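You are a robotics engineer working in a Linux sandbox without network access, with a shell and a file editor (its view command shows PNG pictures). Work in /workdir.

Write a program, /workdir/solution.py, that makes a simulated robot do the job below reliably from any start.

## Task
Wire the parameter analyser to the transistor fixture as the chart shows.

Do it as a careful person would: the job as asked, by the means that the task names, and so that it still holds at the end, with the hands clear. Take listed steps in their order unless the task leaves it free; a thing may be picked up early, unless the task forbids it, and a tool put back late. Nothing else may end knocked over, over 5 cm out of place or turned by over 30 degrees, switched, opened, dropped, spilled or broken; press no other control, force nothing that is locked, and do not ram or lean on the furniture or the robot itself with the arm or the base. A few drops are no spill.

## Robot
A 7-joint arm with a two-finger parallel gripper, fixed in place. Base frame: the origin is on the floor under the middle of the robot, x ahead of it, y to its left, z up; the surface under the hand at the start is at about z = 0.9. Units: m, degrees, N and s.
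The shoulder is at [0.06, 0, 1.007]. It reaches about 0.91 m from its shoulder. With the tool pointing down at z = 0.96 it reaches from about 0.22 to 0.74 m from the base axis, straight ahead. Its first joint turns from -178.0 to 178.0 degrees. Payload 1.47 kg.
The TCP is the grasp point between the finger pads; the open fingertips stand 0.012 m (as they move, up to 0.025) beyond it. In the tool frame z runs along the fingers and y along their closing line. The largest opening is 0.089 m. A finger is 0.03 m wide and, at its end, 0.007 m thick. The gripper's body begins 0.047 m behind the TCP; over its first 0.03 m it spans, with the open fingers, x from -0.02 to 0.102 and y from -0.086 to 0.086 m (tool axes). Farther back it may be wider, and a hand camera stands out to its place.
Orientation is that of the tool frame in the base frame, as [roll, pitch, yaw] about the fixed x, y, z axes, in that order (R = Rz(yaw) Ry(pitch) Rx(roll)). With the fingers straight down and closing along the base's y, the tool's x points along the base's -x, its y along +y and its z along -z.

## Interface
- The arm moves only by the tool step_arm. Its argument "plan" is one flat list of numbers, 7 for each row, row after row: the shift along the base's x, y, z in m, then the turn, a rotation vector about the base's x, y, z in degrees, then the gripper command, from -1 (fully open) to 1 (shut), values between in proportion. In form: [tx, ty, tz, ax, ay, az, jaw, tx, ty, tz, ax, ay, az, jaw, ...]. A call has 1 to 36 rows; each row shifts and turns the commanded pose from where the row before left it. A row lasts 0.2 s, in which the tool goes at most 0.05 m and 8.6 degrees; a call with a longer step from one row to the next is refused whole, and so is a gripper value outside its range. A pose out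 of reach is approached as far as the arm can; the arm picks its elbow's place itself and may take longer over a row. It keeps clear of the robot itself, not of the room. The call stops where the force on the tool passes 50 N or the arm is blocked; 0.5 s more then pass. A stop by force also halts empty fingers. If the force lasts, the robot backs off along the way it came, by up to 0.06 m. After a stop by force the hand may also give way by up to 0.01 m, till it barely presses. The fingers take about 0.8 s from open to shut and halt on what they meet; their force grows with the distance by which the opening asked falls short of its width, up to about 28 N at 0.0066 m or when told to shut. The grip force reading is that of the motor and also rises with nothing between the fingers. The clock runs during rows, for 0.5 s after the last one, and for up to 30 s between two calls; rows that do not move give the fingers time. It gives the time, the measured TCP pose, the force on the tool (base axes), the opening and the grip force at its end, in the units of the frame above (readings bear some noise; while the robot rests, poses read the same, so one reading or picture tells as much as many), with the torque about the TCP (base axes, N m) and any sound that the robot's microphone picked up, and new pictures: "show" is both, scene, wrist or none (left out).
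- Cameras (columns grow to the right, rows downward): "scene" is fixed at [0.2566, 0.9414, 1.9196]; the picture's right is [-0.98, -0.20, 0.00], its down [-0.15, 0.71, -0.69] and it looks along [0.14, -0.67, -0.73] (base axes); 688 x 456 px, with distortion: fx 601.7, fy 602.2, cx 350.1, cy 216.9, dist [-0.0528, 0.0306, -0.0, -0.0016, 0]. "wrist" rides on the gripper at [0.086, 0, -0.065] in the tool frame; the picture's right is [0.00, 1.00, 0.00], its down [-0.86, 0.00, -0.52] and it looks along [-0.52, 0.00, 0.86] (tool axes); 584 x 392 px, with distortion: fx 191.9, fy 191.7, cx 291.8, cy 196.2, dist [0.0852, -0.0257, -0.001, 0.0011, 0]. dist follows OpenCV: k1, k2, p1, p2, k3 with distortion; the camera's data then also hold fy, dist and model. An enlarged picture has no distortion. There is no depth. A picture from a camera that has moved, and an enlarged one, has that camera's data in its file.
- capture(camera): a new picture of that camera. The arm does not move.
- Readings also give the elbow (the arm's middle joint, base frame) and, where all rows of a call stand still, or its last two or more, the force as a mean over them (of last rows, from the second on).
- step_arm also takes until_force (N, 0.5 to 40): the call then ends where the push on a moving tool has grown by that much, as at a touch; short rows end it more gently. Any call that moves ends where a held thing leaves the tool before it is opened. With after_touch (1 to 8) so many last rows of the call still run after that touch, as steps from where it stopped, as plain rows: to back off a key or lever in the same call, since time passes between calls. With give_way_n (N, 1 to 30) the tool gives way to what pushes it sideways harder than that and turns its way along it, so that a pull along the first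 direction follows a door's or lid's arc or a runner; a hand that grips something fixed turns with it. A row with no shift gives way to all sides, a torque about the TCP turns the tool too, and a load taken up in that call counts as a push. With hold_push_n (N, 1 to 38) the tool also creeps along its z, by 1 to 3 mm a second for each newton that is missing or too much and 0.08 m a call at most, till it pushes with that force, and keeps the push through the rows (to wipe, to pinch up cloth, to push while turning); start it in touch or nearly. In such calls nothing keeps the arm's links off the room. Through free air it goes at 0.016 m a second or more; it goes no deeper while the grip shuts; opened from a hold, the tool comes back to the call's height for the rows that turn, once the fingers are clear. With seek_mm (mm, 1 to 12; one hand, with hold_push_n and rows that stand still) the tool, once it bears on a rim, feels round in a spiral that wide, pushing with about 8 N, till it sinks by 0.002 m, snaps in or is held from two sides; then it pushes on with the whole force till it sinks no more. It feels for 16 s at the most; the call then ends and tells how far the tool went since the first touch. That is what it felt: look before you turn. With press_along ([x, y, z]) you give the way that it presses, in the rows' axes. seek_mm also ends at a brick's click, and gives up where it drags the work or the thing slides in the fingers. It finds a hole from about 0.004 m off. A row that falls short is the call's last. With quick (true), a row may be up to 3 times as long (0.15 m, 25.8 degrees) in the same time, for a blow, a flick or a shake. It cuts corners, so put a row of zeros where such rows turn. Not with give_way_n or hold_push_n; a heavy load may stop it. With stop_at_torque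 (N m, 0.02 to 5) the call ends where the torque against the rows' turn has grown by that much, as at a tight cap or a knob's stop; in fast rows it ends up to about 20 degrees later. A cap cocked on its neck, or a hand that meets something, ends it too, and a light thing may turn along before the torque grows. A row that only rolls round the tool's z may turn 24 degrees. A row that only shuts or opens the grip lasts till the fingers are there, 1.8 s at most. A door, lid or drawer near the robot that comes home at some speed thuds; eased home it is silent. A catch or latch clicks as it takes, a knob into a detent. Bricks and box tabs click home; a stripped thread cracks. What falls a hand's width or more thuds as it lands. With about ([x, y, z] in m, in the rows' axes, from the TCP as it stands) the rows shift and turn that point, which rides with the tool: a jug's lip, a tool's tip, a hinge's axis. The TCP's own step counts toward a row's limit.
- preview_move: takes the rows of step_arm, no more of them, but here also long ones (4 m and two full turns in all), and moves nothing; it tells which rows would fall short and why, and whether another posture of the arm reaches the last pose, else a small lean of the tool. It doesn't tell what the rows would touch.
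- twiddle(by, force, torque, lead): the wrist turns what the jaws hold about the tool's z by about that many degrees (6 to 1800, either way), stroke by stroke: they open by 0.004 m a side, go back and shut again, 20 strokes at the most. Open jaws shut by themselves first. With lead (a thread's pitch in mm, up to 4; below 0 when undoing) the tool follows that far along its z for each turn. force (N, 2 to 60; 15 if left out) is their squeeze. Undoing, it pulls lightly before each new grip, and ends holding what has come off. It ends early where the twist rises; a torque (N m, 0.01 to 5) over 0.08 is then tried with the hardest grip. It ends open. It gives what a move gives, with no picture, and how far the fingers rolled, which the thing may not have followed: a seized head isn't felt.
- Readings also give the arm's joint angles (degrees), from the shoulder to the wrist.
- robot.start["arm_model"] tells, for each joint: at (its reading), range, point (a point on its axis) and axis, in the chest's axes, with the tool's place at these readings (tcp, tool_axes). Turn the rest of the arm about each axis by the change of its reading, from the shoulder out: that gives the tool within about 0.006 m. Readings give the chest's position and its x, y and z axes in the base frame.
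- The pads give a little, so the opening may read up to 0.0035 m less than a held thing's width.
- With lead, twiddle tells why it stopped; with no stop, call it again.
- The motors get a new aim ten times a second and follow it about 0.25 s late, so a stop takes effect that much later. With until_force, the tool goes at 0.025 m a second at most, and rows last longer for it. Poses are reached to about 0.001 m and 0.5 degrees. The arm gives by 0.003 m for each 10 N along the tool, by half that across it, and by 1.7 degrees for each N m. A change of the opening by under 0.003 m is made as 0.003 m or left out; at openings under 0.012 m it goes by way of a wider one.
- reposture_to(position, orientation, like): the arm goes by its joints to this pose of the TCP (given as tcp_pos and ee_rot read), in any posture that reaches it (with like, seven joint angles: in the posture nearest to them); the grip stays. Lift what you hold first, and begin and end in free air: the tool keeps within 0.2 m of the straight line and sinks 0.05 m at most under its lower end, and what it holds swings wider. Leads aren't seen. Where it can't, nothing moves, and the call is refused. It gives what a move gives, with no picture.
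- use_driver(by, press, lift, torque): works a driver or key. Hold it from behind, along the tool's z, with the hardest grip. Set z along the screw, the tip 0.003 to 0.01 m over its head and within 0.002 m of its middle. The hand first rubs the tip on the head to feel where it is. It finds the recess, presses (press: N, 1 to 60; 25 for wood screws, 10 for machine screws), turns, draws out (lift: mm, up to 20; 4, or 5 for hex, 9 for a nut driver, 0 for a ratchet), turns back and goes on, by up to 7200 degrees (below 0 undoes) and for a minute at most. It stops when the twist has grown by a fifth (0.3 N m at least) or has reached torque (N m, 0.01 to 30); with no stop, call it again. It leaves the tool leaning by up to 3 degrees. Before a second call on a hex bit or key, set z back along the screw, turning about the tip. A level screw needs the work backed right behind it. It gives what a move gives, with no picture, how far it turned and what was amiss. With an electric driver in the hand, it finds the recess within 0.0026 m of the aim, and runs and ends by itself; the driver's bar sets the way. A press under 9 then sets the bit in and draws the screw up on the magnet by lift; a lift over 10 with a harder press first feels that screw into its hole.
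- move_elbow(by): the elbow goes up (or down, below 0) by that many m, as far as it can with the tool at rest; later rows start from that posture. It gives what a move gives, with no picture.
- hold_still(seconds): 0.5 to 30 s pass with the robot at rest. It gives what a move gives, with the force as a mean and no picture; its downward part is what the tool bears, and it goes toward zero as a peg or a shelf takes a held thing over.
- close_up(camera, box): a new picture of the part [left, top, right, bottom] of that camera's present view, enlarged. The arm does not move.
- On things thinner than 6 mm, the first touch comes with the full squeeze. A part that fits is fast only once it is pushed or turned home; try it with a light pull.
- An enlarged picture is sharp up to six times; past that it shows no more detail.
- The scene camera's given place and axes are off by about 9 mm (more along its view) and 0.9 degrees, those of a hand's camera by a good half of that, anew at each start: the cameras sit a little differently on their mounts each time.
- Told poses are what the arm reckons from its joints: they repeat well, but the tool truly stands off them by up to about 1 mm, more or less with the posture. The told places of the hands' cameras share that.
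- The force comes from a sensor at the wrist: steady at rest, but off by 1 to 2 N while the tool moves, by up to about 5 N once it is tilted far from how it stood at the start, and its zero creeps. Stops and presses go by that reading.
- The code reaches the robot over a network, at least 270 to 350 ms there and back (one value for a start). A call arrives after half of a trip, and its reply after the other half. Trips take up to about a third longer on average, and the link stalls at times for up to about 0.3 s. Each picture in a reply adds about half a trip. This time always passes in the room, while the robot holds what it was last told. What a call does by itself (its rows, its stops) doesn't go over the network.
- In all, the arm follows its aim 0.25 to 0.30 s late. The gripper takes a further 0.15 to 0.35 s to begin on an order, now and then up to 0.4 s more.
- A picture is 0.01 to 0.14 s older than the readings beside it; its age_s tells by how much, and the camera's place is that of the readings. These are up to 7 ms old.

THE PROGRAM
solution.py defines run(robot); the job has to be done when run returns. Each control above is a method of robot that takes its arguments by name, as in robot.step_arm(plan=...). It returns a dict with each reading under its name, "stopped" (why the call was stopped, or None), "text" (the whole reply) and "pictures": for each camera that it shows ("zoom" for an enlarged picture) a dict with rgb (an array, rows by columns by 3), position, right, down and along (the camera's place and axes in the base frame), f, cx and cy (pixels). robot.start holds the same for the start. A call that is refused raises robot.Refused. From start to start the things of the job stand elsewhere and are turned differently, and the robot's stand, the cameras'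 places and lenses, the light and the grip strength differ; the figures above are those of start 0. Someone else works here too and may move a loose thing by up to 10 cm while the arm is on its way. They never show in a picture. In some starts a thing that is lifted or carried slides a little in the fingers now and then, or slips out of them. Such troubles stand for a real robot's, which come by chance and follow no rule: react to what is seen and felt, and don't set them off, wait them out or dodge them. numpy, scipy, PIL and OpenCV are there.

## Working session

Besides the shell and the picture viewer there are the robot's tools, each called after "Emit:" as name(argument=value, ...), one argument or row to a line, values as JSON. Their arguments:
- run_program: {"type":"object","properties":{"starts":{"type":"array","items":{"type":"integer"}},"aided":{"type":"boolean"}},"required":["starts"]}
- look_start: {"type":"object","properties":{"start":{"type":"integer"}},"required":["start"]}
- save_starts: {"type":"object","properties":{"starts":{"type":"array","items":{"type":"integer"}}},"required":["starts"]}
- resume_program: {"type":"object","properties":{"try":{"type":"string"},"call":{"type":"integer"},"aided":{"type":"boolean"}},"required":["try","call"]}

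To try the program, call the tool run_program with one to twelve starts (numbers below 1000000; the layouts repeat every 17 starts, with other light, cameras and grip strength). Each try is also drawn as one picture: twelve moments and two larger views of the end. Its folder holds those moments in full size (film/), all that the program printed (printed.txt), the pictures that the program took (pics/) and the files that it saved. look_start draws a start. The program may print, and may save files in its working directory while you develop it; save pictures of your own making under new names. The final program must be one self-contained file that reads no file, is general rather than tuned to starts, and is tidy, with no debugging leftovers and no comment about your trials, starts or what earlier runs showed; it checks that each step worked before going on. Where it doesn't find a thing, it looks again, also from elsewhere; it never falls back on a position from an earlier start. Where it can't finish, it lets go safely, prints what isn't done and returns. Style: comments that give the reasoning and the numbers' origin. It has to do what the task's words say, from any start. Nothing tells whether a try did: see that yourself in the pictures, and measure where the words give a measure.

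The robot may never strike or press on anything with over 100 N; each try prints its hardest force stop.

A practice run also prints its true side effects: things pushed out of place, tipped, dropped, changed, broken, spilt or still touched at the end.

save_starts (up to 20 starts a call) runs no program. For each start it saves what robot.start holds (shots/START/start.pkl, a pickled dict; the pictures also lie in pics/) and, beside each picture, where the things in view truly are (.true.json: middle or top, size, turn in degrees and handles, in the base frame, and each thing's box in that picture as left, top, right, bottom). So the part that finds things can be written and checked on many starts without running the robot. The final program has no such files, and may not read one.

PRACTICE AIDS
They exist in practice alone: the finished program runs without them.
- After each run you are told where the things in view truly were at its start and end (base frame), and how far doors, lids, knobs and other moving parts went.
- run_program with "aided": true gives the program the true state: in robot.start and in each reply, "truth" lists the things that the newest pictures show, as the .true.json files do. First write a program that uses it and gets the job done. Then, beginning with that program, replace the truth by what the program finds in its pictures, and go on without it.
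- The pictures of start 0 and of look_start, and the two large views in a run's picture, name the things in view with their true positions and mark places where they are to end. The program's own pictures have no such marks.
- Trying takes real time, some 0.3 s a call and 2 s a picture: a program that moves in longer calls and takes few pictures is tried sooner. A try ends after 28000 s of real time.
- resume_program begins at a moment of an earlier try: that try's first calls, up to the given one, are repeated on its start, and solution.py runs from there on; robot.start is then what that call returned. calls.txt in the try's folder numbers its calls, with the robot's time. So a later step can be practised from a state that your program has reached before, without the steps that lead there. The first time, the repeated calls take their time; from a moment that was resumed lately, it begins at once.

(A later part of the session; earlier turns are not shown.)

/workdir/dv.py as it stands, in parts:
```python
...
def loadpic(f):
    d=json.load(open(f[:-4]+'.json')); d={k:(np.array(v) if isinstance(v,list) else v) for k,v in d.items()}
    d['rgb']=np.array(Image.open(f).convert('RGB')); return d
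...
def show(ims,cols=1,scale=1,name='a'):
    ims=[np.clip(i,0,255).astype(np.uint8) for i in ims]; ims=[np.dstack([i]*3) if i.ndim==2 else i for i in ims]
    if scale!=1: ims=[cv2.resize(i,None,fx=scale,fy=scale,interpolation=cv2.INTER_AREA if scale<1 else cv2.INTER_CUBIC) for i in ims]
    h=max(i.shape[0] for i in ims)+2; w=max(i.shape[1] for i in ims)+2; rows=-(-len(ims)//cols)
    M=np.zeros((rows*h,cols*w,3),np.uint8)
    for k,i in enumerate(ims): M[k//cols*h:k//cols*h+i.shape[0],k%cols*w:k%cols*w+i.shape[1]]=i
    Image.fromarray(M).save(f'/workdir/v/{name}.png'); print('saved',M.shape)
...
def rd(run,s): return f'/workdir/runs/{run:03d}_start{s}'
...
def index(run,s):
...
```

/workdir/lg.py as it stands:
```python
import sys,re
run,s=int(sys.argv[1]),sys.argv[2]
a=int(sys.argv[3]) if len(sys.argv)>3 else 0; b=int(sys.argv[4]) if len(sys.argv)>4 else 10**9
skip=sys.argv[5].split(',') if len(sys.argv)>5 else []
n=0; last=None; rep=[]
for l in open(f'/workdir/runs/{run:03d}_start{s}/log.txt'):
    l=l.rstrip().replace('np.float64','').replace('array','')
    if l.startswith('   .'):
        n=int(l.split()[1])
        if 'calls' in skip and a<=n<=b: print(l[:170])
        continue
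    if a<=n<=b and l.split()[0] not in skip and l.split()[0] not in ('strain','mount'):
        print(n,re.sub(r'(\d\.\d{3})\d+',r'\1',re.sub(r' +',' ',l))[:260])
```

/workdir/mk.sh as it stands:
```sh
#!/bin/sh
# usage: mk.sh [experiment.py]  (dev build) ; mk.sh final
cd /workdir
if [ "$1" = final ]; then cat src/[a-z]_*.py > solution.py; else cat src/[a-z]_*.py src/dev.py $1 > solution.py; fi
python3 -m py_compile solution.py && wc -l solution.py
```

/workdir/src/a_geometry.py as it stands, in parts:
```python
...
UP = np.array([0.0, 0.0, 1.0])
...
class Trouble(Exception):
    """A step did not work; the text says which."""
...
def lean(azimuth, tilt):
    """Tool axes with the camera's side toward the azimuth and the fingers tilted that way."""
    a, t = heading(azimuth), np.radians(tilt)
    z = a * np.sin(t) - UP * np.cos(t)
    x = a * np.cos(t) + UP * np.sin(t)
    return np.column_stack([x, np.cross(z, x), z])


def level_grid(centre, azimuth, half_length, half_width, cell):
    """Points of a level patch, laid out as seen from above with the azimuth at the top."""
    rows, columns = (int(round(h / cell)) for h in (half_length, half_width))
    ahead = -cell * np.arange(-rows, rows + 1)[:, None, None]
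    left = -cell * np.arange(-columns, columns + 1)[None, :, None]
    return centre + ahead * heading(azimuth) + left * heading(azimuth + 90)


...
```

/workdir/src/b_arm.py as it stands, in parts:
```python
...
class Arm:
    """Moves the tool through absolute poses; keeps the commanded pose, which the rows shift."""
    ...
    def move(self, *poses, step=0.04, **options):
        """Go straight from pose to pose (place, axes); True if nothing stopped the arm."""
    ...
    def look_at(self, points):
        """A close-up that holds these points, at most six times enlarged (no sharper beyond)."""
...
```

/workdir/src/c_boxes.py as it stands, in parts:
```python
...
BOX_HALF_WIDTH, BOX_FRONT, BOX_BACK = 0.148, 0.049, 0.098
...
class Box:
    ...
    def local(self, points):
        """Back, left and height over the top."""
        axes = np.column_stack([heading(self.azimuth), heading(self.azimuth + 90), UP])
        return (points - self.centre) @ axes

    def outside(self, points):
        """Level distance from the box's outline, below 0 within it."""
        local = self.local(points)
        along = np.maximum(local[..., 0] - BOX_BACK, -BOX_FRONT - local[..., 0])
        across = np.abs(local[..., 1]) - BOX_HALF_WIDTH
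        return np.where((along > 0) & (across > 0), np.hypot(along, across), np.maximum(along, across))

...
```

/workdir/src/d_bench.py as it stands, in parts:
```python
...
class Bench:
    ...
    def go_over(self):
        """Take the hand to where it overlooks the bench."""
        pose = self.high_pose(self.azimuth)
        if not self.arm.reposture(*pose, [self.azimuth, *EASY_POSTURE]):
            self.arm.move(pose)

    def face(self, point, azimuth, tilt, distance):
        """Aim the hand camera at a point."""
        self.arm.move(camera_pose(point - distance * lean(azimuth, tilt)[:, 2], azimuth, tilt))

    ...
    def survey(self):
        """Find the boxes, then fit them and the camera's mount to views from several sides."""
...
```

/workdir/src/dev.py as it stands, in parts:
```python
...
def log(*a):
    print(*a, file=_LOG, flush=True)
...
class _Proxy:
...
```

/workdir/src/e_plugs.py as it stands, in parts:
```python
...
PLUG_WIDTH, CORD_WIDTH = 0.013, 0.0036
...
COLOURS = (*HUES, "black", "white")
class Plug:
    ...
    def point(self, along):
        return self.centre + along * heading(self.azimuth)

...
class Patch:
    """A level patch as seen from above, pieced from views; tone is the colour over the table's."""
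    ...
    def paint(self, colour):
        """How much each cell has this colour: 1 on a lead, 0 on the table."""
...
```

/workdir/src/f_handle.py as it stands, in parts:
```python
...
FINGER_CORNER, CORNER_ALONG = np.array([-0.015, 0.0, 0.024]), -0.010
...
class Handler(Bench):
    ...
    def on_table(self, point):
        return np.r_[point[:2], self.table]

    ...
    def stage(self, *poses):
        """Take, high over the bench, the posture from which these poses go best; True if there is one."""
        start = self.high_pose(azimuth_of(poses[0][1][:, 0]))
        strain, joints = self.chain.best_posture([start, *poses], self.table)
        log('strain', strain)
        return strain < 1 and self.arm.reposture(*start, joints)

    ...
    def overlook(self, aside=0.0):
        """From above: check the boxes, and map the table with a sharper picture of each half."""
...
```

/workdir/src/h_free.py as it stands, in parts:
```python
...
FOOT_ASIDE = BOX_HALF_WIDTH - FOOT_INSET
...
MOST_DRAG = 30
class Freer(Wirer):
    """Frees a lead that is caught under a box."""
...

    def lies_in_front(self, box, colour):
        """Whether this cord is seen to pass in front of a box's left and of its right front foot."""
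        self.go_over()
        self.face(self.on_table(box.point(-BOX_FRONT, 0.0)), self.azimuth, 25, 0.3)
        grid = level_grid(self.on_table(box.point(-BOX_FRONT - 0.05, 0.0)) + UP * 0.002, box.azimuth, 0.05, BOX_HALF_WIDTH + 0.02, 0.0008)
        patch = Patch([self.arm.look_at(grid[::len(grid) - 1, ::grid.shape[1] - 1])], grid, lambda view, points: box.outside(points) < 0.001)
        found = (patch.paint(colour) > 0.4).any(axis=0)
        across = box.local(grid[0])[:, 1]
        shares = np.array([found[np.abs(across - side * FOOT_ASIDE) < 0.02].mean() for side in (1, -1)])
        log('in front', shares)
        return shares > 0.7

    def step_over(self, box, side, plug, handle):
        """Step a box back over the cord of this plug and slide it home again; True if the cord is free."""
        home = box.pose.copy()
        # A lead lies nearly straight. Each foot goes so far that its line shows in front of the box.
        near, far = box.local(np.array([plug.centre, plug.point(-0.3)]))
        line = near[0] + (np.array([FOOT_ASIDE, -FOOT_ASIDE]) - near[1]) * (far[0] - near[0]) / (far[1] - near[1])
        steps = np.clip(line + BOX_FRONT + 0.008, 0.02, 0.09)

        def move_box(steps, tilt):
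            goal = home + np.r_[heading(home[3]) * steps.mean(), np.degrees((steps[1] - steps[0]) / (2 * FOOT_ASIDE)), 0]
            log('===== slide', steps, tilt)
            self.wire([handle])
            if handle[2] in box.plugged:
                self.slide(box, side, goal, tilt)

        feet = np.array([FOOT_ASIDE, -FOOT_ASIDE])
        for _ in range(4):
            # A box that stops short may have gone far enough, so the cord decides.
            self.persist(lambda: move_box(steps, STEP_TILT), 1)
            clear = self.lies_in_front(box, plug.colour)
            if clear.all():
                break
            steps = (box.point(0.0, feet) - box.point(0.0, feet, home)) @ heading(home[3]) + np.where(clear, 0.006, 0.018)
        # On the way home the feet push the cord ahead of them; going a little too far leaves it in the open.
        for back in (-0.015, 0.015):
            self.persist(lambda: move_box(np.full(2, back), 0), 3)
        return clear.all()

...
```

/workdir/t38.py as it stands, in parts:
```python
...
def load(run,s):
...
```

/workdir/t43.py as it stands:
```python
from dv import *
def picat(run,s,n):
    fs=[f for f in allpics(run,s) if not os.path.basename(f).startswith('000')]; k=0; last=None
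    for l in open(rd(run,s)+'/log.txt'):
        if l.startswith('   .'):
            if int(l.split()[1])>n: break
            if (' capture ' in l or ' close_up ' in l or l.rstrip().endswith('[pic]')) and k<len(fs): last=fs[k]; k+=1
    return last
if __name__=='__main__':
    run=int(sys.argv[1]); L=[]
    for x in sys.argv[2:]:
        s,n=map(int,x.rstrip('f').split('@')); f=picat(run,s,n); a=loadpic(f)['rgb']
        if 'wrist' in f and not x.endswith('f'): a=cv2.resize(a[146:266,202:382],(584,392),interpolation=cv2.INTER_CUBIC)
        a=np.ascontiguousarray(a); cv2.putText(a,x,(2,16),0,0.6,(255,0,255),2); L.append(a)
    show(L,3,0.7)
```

```bash
cd /workdir && grep -m2 "out of reach" runs/038_start83/log.txt | cut -c100-500; grep -c "out of reach" runs/038_start*/log.txt; python3 - <<'E'
import pickle
s=pickle.load(open('/workdir/shots/0/start.pkl','rb')); print(s['arm_model']['range'])
E
sed -n 75,183p src/c_boxes.py
```

```text
28, 113]  out of reach, approached as far as the arm can: row 2 (row 2: joint 4 at its end (1 is at the shoulder); short by 0.005 m and 0.0 degrees) 
112]  out of reach, approached as far as the arm can: row 2 (row 2: joint 4 at its end (1 is at the shoulder); short by 0.016 m and 0.0 degrees) 
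runs/038_start68/log.txt:0
runs/038_start70/log.txt:0
runs/038_start72/log.txt:1
runs/038_start74/log.txt:3
runs/038_start75/log.txt:1
runs/038_start77/log.txt:1
runs/038_start78/log.txt:0
runs/038_start79/log.txt:2
runs/038_start80/log.txt:1
runs/038_start82/log.txt:9
runs/038_start83/log.txt:4
runs/038_start84/log.txt:2
[[-175.0, 175.0], [-116.0, 118.0], [-175.0, 175.0], [-3.0, 181.0], [-175.0, 175.0], [-95.0, 178.0], [-175.0, 175.0]]
            row, column, score = peak(correlate(lettering(view.sample(grid)[0]), template, mask))
            fits.append((*grid_point(grid, row + size[1] // 2, column + size[0] // 2), self.azimuth + angle, score))
        fits = np.array(fits)
        best, _, score = peak(fits[:, 4:])
        x, y, z, azimuth = (np.interp(best, np.arange(len(fits)), fits[:, k]) for k in range(4))
        return np.r_[[x, y, z] - 0.024 * heading(azimuth), azimuth, self.pose[4]], score


def socket_scores(colours, cell):
    """How much each cell of a level patch looks like the middle of a socket's dark disc."""
    reach = int(round(1.5 * SOCKET_RADIUS / cell))
    radius = cell * np.hypot(*np.mgrid[-reach:reach + 1, -reach:reach + 1])
    template = np.clip((radius - SOCKET_RADIUS) / max(cell, 0.0005), -1, 1)
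    # The middle is left out: the hole's bright rim lies there.
    mask = (radius > 0.5 * SOCKET_RADIUS) & (radius < 1.5 * SOCKET_RADIUS)
    return np.pad(correlate(colours.max(-1), template, mask), reach)


def spot_socket(view, guess, reach):
    """The socket within reach of the guess, on the level of the guess, and how well it matches."""
    half = reach + 1.5 * SOCKET_RADIUS
    grid = level_grid(guess, 0, half, half, 0.0004)
    colours, seen = view.sample(grid)
    if not seen.all():
        return guess, 0.0
    row, column, score = peak(socket_scores(colours, 0.0004))
    return grid_point(grid, row, column), score


def find_socket_rows(view, level):
    """Rows of seven evenly spaced discs: (end to end sockets, mean colour of the top) each."""
    cell = 0.0012
    grid = level_grid(np.r_[view.place[:2], level], 0, 0.55, 0.55, cell)
    colours, seen = view.sample(grid)
    score = socket_scores(colours, cell) * seen
    spots = np.argwhere((score == ndimage.maximum_filter(score, 11)) & (score > 0.55))
    lenient = ndimage.maximum_filter(score, 3)
    found = []
    for first in spots:
        span = np.linalg.norm(spots - first, axis=1) * cell / (PITCH * (SOCKETS - 1))
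        for last in spots[np.abs(span - 1) < 0.12]:
            cells = np.rint(np.linspace(first, last, SOCKETS)).astype(int)
            scores = np.sort(lenient[tuple(cells.T)])
            # Glare or a cord may spoil one socket of the row.
            if scores[1] > 0.5:
                found.append((scores.mean(), cells))
    rows = []
    for _, cells in sorted(found, key=lambda item: -item[0]):
        points = grid[tuple(cells.T)]
        if all(np.linalg.norm(points[3] - other[3]) > 5 * PITCH for other, _ in rows):
            between = (cells[1:] + cells[:-1]) // 2
            rows.append((points, np.median(colours[tuple(between.T)], axis=0)))
    return rows[:2]


def boxes_in(view, table):
    """The analyser and the fixture as one picture from above places them, or None."""
    rows = find_socket_rows(view, table + (ANALYSER_HEIGHT + FIXTURE_HEIGHT) / 2)
    if len(rows) < 2:
        return None
    # The fixture is the blue box, the analyser the pale one.
    rows.sort(key=lambda row: row[1][2] / row[1].sum())
    boxes = []
    for (points, _), name, height in zip(rows, ("analyser", "fixture"), (ANALYSER_HEIGHT, FIXTURE_HEIGHT)):
        along = points[-1] - points[0]
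        # The known length of the row gives its distance from the camera.
        centre = view.place + (points.mean(0) - view.place) * PITCH * (SOCKETS - 1) / np.linalg.norm(along)
        back = np.cross(UP, along)
        boxes.append(Box(name, height, [*centre, azimuth_of(back * np.sign(back @ centre)), 0.0]))
    return boxes


def sightings_in(view, boxes, reach):
    """(picture, box number, socket number, pixel) of the bare sockets that a view shows well."""
    found = []
    for number, box in enumerate(boxes):
        for index in range(SOCKETS):
            point, score = spot_socket(view, box.socket(index), reach)
            if score > 0.8:
                found.append((view.picture, number, index, view.project(point)))
    return found


def adjust(sightings, boxes, mount, free_mount):
    """Fit the boxes' poses, and the camera's mount if asked, to the sightings; gives the mount."""
    groups = {}
    for picture, number, index, pixel in sightings:
        groups.setdefault((id(picture), number), (picture, number, []))[2].append((index, *pixel))
    groups = [(picture, number, np.array(rows)) for picture, number, rows in groups.values()]
    start = np.r_[mount, boxes[0].pose, boxes[1].pose]
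    # Loose priors, so that whatever the sightings leave open stays as it was. The mount is told
    # to about 5 mm and half a degree.
    spread = np.r_[np.repeat([0.005, 0.01], 3) * (1 if free_mount else 1e-4), [0.1, 0.1, 0.01, 20, 0.02] * 2]

    def errors(change):
        values = start + change * spread
        parts = [change]
        for picture, number, rows in groups:
            view = View(picture, values[:6])
            points = boxes[number].socket(rows[:, 0], values[6 + 5 * number:11 + 5 * number])
            # In units of a milliradian, which is about what a sighting is good to.
            parts.append(((view.project(points) - rows[:, 1:]) / view.focal * 1000).ravel())
        return np.concatenate(parts)

    values = start + least_squares(errors, np.zeros(16), loss="soft_l1", f_scale=2.0).x * spread
    boxes[0].pose, boxes[1].pose = values[6:11], values[11:16]
    return values[:6]
```

```bash
cd /workdir && python3 - <<'E'
p='src/h_free.py'; s=open(p).read()
old=s[s.index("    def lies_in_front(self, box, colour):"):s.index("    def step_over(")]
new='''    def front_strip(self, box):
        """The table along a box's face, seen from the front, and how far left each of its columns lies."""
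        self.go_over()
        self.face(self.on_table(box.point(-BOX_FRONT, 0.0)), self.azimuth, 25, 0.3)
        grid = level_grid(self.on_table(box.point(-BOX_FRONT - 0.05, 0.0)) + UP * 0.002, box.azimuth, 0.05, BOX_HALF_WIDTH + 0.02, 0.0008)
        view = self.arm.look_at(grid[::len(grid) - 1, ::grid.shape[1] - 1])
        return Patch([view], grid, lambda view, points: box.outside(points) < 0.001), box.local(grid[0])[:, 1]

    def lies_in_front(self, box, colour):
        """Whether this cord is seen to pass in front of a box's left and of its right front foot."""
        patch, across = self.front_strip(box)
        found = (patch.paint(colour) > 0.4).any(axis=0)
        shares = np.array([found[np.abs(across - side * FOOT_ASIDE) < 0.02].mean() for side in (1, -1)])
        log('in front', shares)
        return shares > 0.7

    def pinched_at(self, box, colours):
        """How far left of its middle a box stands on a cord of these colours with its front edge, or None."""
        patch, across = self.front_strip(box)
        within = np.abs(across) < BOX_HALF_WIDTH
        for colour in colours:
            found = patch.paint(colour) > 0.5
            touching = (found & (box.outside(patch.grid) < 0.003)).any(axis=0) & within
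            if touching.any(): log('touching', box.name, colour, touching.sum() * patch.cell, across[touching][[0, -1]])
            # A cord that only hangs down the face covers less than this.
            if touching.sum() * patch.cell > 0.008:
                return across[(touching | ~found.any(axis=0)) & within].mean()
        return None

    def nudge(self, box, aside):
        """Push a box 2 cm back at this place of its face. Pushed high up, its front edge bears less."""
        arm, axes = self.arm, lean(box.azimuth, 30)
        start, end = ((box.point(back - BOX_FRONT, aside) - UP * 0.018 - axes @ (FINGER_CORNER * [-1, 1, 1]), axes)
                      for back in (-0.015, 0.025))
        above = (start[0] + UP * 0.08 - self.ahead * 0.03, axes)
        arm.opening = PLUG_WIDTH
        if not (self.stage(above, start, end) and arm.move(above) and arm.move(start, step=0.01, until_force=4)):
            raise Trouble(f"the face of the {box.name} is out of reach")
        arm.move(end, step=0.003, until_force=MOST_DRAG)
        log('nudged', aside, arm.force, arm.tcp - end[0])
        arm.move(start, above, step=0.02)
        self.overlook()

'''
s=s.replace(old,new)
open(p,'w').write(s)
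E
cat > e_nudge.py <<'E'
def run(robot):
    try:
        w=Freer(Arm(_Proxy(robot))); w.survey(); box=w.boxes[0]
        for k in range(3):
            a=w.pinched_at(box,COLOURS); log('pinch',a)
            if a is None or k==2: break
            w.nudge(box,np.clip(a,-0.11,0.11))
        log('fixture',w.pinched_at(w.boxes[1],COLOURS)); w.overlook(); log('rough')
    except Exception: import traceback; log(traceback.format_exc()); print('EXC')
E
./mk.sh e_nudge.py
```

```text
1933 solution.py
```

Emit:
run_program(
  starts=[68,72,78,79,82],
)

```text
start 68: the program ran to its end; ended at 120 s after 62 calls; force stops 0; side effects: none; picture: runs/039_start68/film.png
truly, at the start (base frame, m): red lead middle [0.335, -0.083, 0.902]; red plug middle [0.328, 0.249, 0.906], turned 1.0 degrees; red plug middle [0.341, -0.415, 0.906], turned -179.0 degrees; orange lead middle [0.477, -0.117, 0.902]; orange plug middle [0.453, 0.214, 0.906], turned 4.0 degrees; orange plug middle [0.498, -0.449, 0.906], turned -176.0 degrees; blue lead middle [0.288, -0.068, 0.902]; blue plug middle [0.29, 0.264, 0.906], turned -1.0 degrees; blue plug middle [0.283, -0.4, 0.906], turned 179.0 degrees; green lead middle [0.396, 0.072, 0.903]; green plug middle [0.355, 0.392, 0.906], turned -11.0 degrees; green plug middle [0.422, -0.252, 0.906], turned -174.0 degrees; yellow lead middle [0.56, 0.053, 0.903]; yellow plug middle [0.582, 0.384, 0.906], turned -3.0 degrees; yellow plug middle [0.546, -0.277, 0.906], turned -178.0 degrees; black lead middle [0.384, -0.002, 0.902]
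truly, at the end (base frame, m): red lead middle [0.335, -0.083, 0.902]; red plug middle [0.328, 0.249, 0.906], turned 1.0 degrees; red plug middle [0.341, -0.415, 0.906], turned -179.0 degrees; orange lead middle [0.477, -0.117, 0.902]; orange plug middle [0.453, 0.214, 0.906], turned 4.0 degrees; orange plug middle [0.498, -0.449, 0.906], turned -176.0 degrees; blue lead middle [0.288, -0.068, 0.902]; blue plug middle [0.29, 0.264, 0.906], turned -1.0 degrees; blue plug middle [0.283, -0.4, 0.906], turned 179.0 degrees; green lead middle [0.396, 0.072, 0.903]; green plug middle [0.355, 0.392, 0.906], turned -11.0 degrees; green plug middle [0.422, -0.252, 0.906], turned -174.0 degrees; yellow lead middle [0.565, 0.059, 0.903]; yellow plug middle [0.584, 0.389, 0.906], turned 7.0 degrees; yellow plug middle [0.546, -0.272, 0.906], turned 179.0 degrees; black lead middle [0.384, -0.002, 0.902]

start 72: the program ran to its end; ended at 87 s after 45 calls; force stops 0; side effects: none; picture: runs/039_start72/film.png
truly, at the start (base frame, m): red lead middle [0.411, 0.132, 0.902]; red plug middle [0.429, 0.464, 0.906], turned -1.0 degrees; red plug middle [0.391, -0.199, 0.906], turned 178.0 degrees; orange lead middle [0.546, 0.149, 0.903]; orange plug middle [0.573, 0.478, 0.906], turned -6.0 degrees; orange plug middle [0.503, -0.178, 0.906], turned 173.0 degrees; blue lead middle [0.344, 0.029, 0.902]; blue plug middle [0.322, 0.357, 0.906], turned 5.0 degrees; blue plug middle [0.372, -0.294, 0.906], turned 170.0 degrees; green lead middle [0.528, -0.016, 0.902]; green plug middle [0.522, 0.315, 0.906], turned 1.0 degrees; green plug middle [0.534, -0.348, 0.906], turned -179.0 degrees; yellow lead middle [0.598, 0.155, 0.902]; yellow plug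 middle [0.632, 0.485, 0.906], turned -5.0 degrees; yellow plug middle [0.57, -0.175, 0.906], turned 174.0 degrees; black lead middle [0.374, 0.042, 0.903]
truly, at the end (base frame, m): red lead middle [0.411, 0.132, 0.902]; red plug middle [0.429, 0.464, 0.906], turned -1.0 degrees; red plug middle [0.391, -0.199, 0.906], turned 178.0 degrees; orange lead middle [0.546, 0.149, 0.903]; orange plug middle [0.573, 0.478, 0.906], turned -6.0 degrees; orange plug middle [0.503, -0.178, 0.906], turned 173.0 degrees; blue lead middle [0.344, 0.029, 0.902]; blue plug middle [0.322, 0.357, 0.906], turned 5.0 degrees; blue plug middle [0.372, -0.294, 0.906], turned 170.0 degrees; green lead middle [0.528, -0.016, 0.902]; green plug middle [0.522, 0.315, 0.906], turned 1.0 degrees; green plug middle [0.534, -0.348, 0.906], turned -179.0 degrees; yellow lead middle [0.599, 0.156, 0.902]; yellow plug middle [0.632, 0.486, 0.906], turned -2.0 degrees; yellow plug middle [0.57, -0.175, 0.906], turned 175.0 degrees; black lead middle [0.374, 0.042, 0.903]

start 78: the program ran to its end; ended at 97 s after 54 calls; force stops 0; side effects: none; picture: runs/039_start78/film.png
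truly, at the start (base frame, m): red lead middle [0.317, 0.044, 0.903]; red plug middle [0.28, 0.374, 0.906], turned 6.0 degrees; red plug middle [0.351, -0.286, 0.906], turned -176.0 degrees; orange lead middle [0.435, -0.097, 0.902]; orange plug middle [0.441, 0.234, 0.906], turned -1.0 degrees; orange plug middle [0.425, -0.429, 0.906], turned 179.0 degrees; blue lead middle [0.331, -0.005, 0.902]; blue plug middle [0.342, 0.315, 0.906], turned 4.0 degrees; blue plug middle [0.307, -0.322, 0.906], turned -172.0 degrees; green lead middle [0.408, 0.008, 0.903]; green plug middle [0.406, 0.339, 0.906], turned 2.0 degrees; green plug middle [0.373, -0.322, 0.907], turned 168.0 degrees; yellow lead middle [0.597, -0.082, 0.902]; yellow plug middle [0.541, 0.245, 0.906], turned 10.0 degrees; yellow plug middle [0.656, -0.409, 0.907], turned -170.0 degrees; black lead middle [0.384, -0.097, 0.902]
truly, at the end (base frame, m): red lead middle [0.317, 0.044, 0.903]; red plug middle [0.28, 0.374, 0.906], turned 6.0 degrees; red plug middle [0.351, -0.286, 0.906], turned -176.0 degrees; orange lead middle [0.435, -0.097, 0.902]; orange plug middle [0.441, 0.234, 0.906], turned -1.0 degrees; orange plug middle [0.425, -0.429, 0.906], turned 179.0 degrees; blue lead middle [0.331, -0.005, 0.902]; blue plug middle [0.342, 0.315, 0.906], turned 4.0 degrees; blue plug middle [0.307, -0.322, 0.906], turned -172.0 degrees; green lead middle [0.408, 0.008, 0.903]; green plug middle [0.406, 0.339, 0.906], turned 2.0 degrees; green plug middle [0.373, -0.322, 0.907], turned 168.0 degrees; yellow lead middle [0.597, -0.082, 0.902]; yellow plug middle [0.541, 0.245, 0.906], turned 10.0 degrees; yellow plug middle [0.656, -0.409, 0.907], turned -170.0 degrees; black lead middle [0.384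, -0.097, 0.902]

start 79: the program ran to its end; ended at 101 s after 54 calls; force stops 0; side effects: none; picture: runs/039_start79/film.png
truly, at the start (base frame, m): red lead middle [0.374, 0.103, 0.902]; red plug middle [0.386, 0.435, 0.906], turned -2.0 degrees; red plug middle [0.363, -0.229, 0.906], turned 178.0 degrees; orange lead middle [0.499, -0.031, 0.902]; orange plug middle [0.494, 0.298, 0.906], turned -7.0 degrees; orange plug middle [0.503, -0.363, 0.906], turned -179.0 degrees; blue lead middle [0.332, 0.026, 0.902]; blue plug middle [0.329, 0.358, 0.906], turned 0.0 degrees; blue plug middle [0.332, -0.306, 0.906], turned -180.0 degrees; green lead middle [0.489, 0.059, 0.904]; green plug middle [0.477, 0.387, 0.906], turned 0.0 degrees; green plug middle [0.477, -0.269, 0.906], turned 180.0 degrees; yellow lead middle [0.631, -0.056, 0.902]; yellow plug middle [0.597, 0.274, 0.906], turned 6.0 degrees; yellow plug middle [0.668, -0.386, 0.906], turned -174.0 degrees; black lead middle [0.481, 0.111, 0.904]
truly, at the end (base frame, m): red lead middle [0.374, 0.103, 0.902]; red plug middle [0.386, 0.435, 0.906], turned -2.0 degrees; red plug middle [0.363, -0.229, 0.906], turned 178.0 degrees; orange lead middle [0.499, -0.031, 0.902]; orange plug middle [0.494, 0.298, 0.906], turned -7.0 degrees; orange plug middle [0.503, -0.363, 0.906], turned -179.0 degrees; blue lead middle [0.332, 0.026, 0.902]; blue plug middle [0.329, 0.358, 0.906], turned 0.0 degrees; blue plug middle [0.332, -0.306, 0.906], turned -180.0 degrees; green lead middle [0.489, 0.059, 0.904]; green plug middle [0.477, 0.387, 0.906], turned 0.0 degrees; green plug middle [0.477, -0.269, 0.906], turned 180.0 degrees; yellow lead middle [0.631, -0.056,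 0.902]; yellow plug middle [0.597, 0.274, 0.906], turned 6.0 degrees; yellow plug middle [0.668, -0.386, 0.906], turned -174.0 degrees; black lead middle [0.481, 0.111, 0.904]

start 82: the program ran to its end; ended at 102 s after 54 calls; force stops 0; side effects: none; picture: runs/039_start82/film.png
truly, at the start (base frame, m): red lead middle [0.38, 0.038, 0.902]; red plug middle [0.385, 0.371, 0.906], turned -1.0 degrees; red plug middle [0.376, -0.293, 0.906], turned 179.0 degrees; orange lead middle [0.501, -0.05, 0.902]; orange plug middle [0.517, 0.281, 0.906], turned -4.0 degrees; orange plug middle [0.483, -0.382, 0.906], turned 177.0 degrees; blue lead middle [0.347, -0.003, 0.902]; blue plug middle [0.346, 0.329, 0.906], turned 0.0 degrees; blue plug middle [0.344, -0.335, 0.906], turned 180.0 degrees; green lead middle [0.487, 0.116, 0.902]; green plug middle [0.521, 0.446, 0.906], turned -4.0 degrees; green plug middle [0.453, -0.214, 0.906], turned 174.0 degrees; yellow lead middle [0.65, -0.013, 0.902]; yellow plug middle [0.596, 0.314, 0.906], turned 10.0 degrees; yellow plug middle [0.706, -0.341, 0.908], turned -171.0 degrees; black lead middle [0.464, 0.043, 0.902]
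truly, at the end (base frame, m): red lead middle [0.38, 0.038, 0.902]; red plug middle [0.385, 0.371, 0.906], turned -1.0 degrees; red plug middle [0.376, -0.293, 0.906], turned 179.0 degrees; orange lead middle [0.501, -0.05, 0.902]; orange plug middle [0.517, 0.281, 0.906], turned -4.0 degrees; orange plug middle [0.483, -0.382, 0.906], turned 177.0 degrees; blue lead middle [0.347, -0.003, 0.902]; blue plug middle [0.346, 0.329, 0.906], turned 0.0 degrees; blue plug middle [0.344, -0.335, 0.906], turned 180.0 degrees; green lead middle [0.487, 0.116, 0.902]; green plug middle [0.521, 0.446, 0.906], turned -4.0 degrees; green plug middle [0.453, -0.214, 0.906], turned 174.0 degrees; yellow lead middle [0.65, -0.013, 0.902]; yellow plug middle [0.596, 0.314, 0.906], turned 10.0 degrees; yellow plug middle [0.706, -0.341, 0.908], turned -171.0 degrees; black lead middle [0.464, 0.043, 0.902]
```

```bash
cd /workdir; for s in 68 72 78 79 82; do echo == $s; python3 lg.py 39 $s 0 999 | cut -c1-130; done; cat > t46.py <<'E'
from t43 import *
run=int(sys.argv[1]); L=[]
for s in sys.argv[2:]:
    n=0; k=0
    for l in open(rd(run,s)+'/log.txt'):
        w=l.split()
        if w[0]=='.': n=int(w[1])
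        if w[0]=='pinch':
            a=np.ascontiguousarray(loadpic(picat(run,s,n))['rgb'][90:230]); cv2.putText(a,f'{s}@{n}',(2,130),0,0.6,(255,0,255),2); L.append(a); k+=1
    L+=[np.zeros_like(L[0])]*(3-k)
show(L,3,0.9)
E
python3 t46.py 39 68 72 78 79 82
```

```text
== 68
17 boxes [[0.624, 0.129, 0.971, -0.022, -0.002], [0.624, -0.210, 0.956, -0.020, -0.001]] table 0.900 az 0.0
20 touching analyser yellow 0.105 [0.107 0.002]
20 pinch 0.074
24 nudged 0.074 [-22.3 -0.3 2.9] [-0.008 0.002 -0.002 ]
30 measured analyser [ 0.635 0.136 0.971 -4.588 -0.002] 0.950
37 touching analyser yellow 0.027 [0.147 0.120]
37 pinch 0.133
41 nudged 0.11 [ 0. -0.2 0.2] [-0.015 0.007 0.001]
47 measured analyser [ 0.640 0.138 0.971 -6.958 -0.002] 0.938
54 pinch None
57 touching fixture white 0.017 [0.123 0.106]
57 fixture -0.010
62 rough
== 72
17 boxes [[0.675, 0.230, 0.971, -0.018, -0.002], [0.671, -0.117, 0.956, 1.477, 0.000]] table 0.900 az 1.509
20 touching analyser yellow 0.031 [0.132 0.100]
20 pinch 0.104
24 nudged 0.104 [-22. -0.3 5.2] [-0.011 0.008 0.002]
30 measured analyser [ 0.684 0.235 0.971 -3.925 -0.002] 0.972
37 pinch None
40 fixture None
45 rough
== 78
17 boxes [[0.625, 0.130, 0.971, -0.034, -0.004], [0.614, -0.195, 0.956, 1.315, -0.000]] table 0.900 az 0.769
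20 touching analyser yellow 0.027 [-0.042 -0.069]
20 pinch -0.063
24 nudged -0.063 [-5.1 1.6 1.2] [-0.026 0.001 -0.000]
33 touching analyser yellow 0.027 [-0.042 -0.068]
33 pinch -0.063
37 nudged -0.063 [-5.8 1. 1.8] [-0.025 0.000 0.001 ]
46 touching analyser yellow 0.027 [-0.041 -0.068 ]
46 pinch -0.063
49 fixture None
54 rough
== 79
17 boxes [[0.675, 0.181, 0.971, -0.079, -0.003], [0.664, -0.141, 0.956, 0.667, 0.001]] table 0.900 az 0.296
20 touching analyser yellow 0.059 [-0.088 -0.147]
20 pinch -0.024
24 nudged -0.024 [-6.5 0.1 2.9] [-0.026 0.001 0.001 ]
33 touching analyser yellow 0.060 [-0.087 -0.147]
33 pinch -0.025
37 nudged -0.025 [-6.5 -0.2 2.7] [-0.026 0.000 0.000]
46 touching analyser yellow 0.061 [-0.086 -0.147]
46 pinch -0.025
49 fixture None
54 rough
== 82
17 boxes [[0.676, 0.180, 0.972, -0.011, 0.000], [0.665, -0.142, 0.957, -0.707, -0.002]] table 0.901 az 0.293
20 touching analyser yellow 0.063 [ 0.029 -0.033]
20 pinch -0.058
24 nudged -0.058 [-6.5 -0.8 2.8] [-0.026 0.000 0.001]
33 touching analyser yellow 0.061 [ 0.027 -0.033]
33 pinch -0.060
37 nudged -0.060 [-6.6 -0.3 2.7] [-0.026 0.000 0.000]
46 touching analyser yellow 0.061 [ 0.027 -0.033]
46 pinch -0.060
49 fixture None
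54 rough
saved (640, 1584, 3)
```

View /workdir/v/a.png

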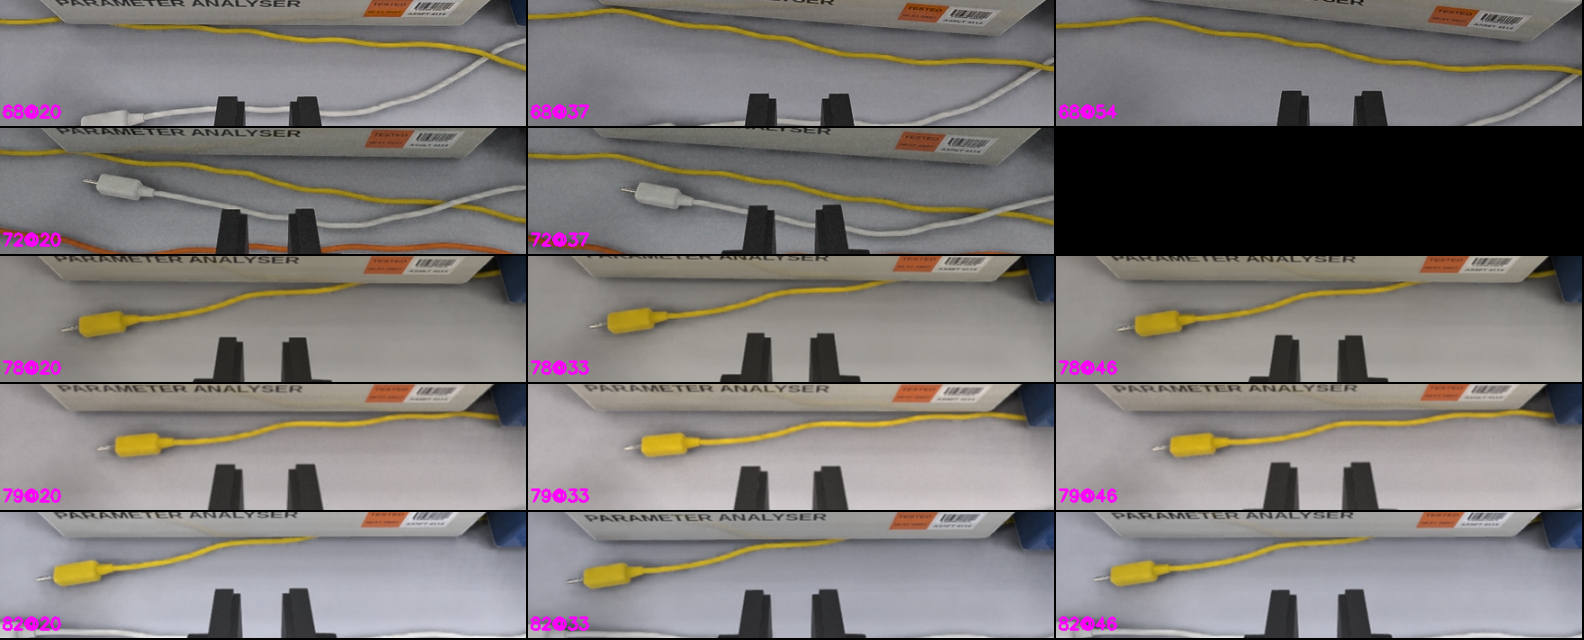

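```bash
cd /workdir && python3 lg.py 38 83 422 580 rough,others | cut -c1-220; python3 t43.py 38 83@430 83@434 83@445 83@465 83@483 83@505 83@515 83@560 83@575
```

```text
422 ===== orange fixture 0
430 close [(([ 0.472, -0.480, 0.908]), (-96.1), 0.97)]
430 take [ 0.472 -0.480 0.900] az -96 tilt 50 roll 0 open 0.022 crowding 0.0
432 landed 0.4
434 width 0.012
434 tip [13.135 -0. 48.409] way 0
440 touch -0.9
458 push stuck 4.3:1(1) 4.7:5(1) 7.2:5(1) 7.9:7(2) 8.4:9(1) 9.1:11(1) 9.7:13(2) R 10.8:12(0) 10.8:15(2) 10.9:18(2) 11.2:20(3)
475 push stuck 9.4:3(1) 9.1:6(2) 9.2:10(4) 9.4:12(3) 9.3:14(0) R 10.0:14(2) 9.9:17(2) 9.8:19(1) 10.0:23(3)
494 push stuck 9.7:3(1) 9.7:6(3) 9.8:9(4) 9.9:12(2) 9.9:15(1) R 10.1:14(1) 10.2:17(2) 10.0:19(2) 10.1:23(3) 10.2:25(2) 10.3:28(1)
497 swept -0.04
507 push missed -1.6:3(1) -1.6:6(0) -1.6:8(2)
517 push missed -1.6:3(0) -1.5:7(2) -1.4:8(2)
527 push missed -1.2:3(1) -1.1:6(3) -1.5:8(2)
537 push missed -1.4:4(1) -1.4:6(3) -1.5:8(1)
547 push missed -1.5:2(1) -1.5:6(3) -1.3:9(3)
557 push missed -1.4:3(1) -1.5:6(1) -1.3:9(2)
575 push seated -1.0:3(1) 2.3:3(2) 3.0:5(2) 5.9:4(1) 6.2:6(2) 7.1:9(2) 7.7:10(2) 8.3:12(1) 8.7:15(2) R 10.9:11(3) 11.9:14(1)
577 ===== orange analyser 1
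saved (828, 1233, 3)
```

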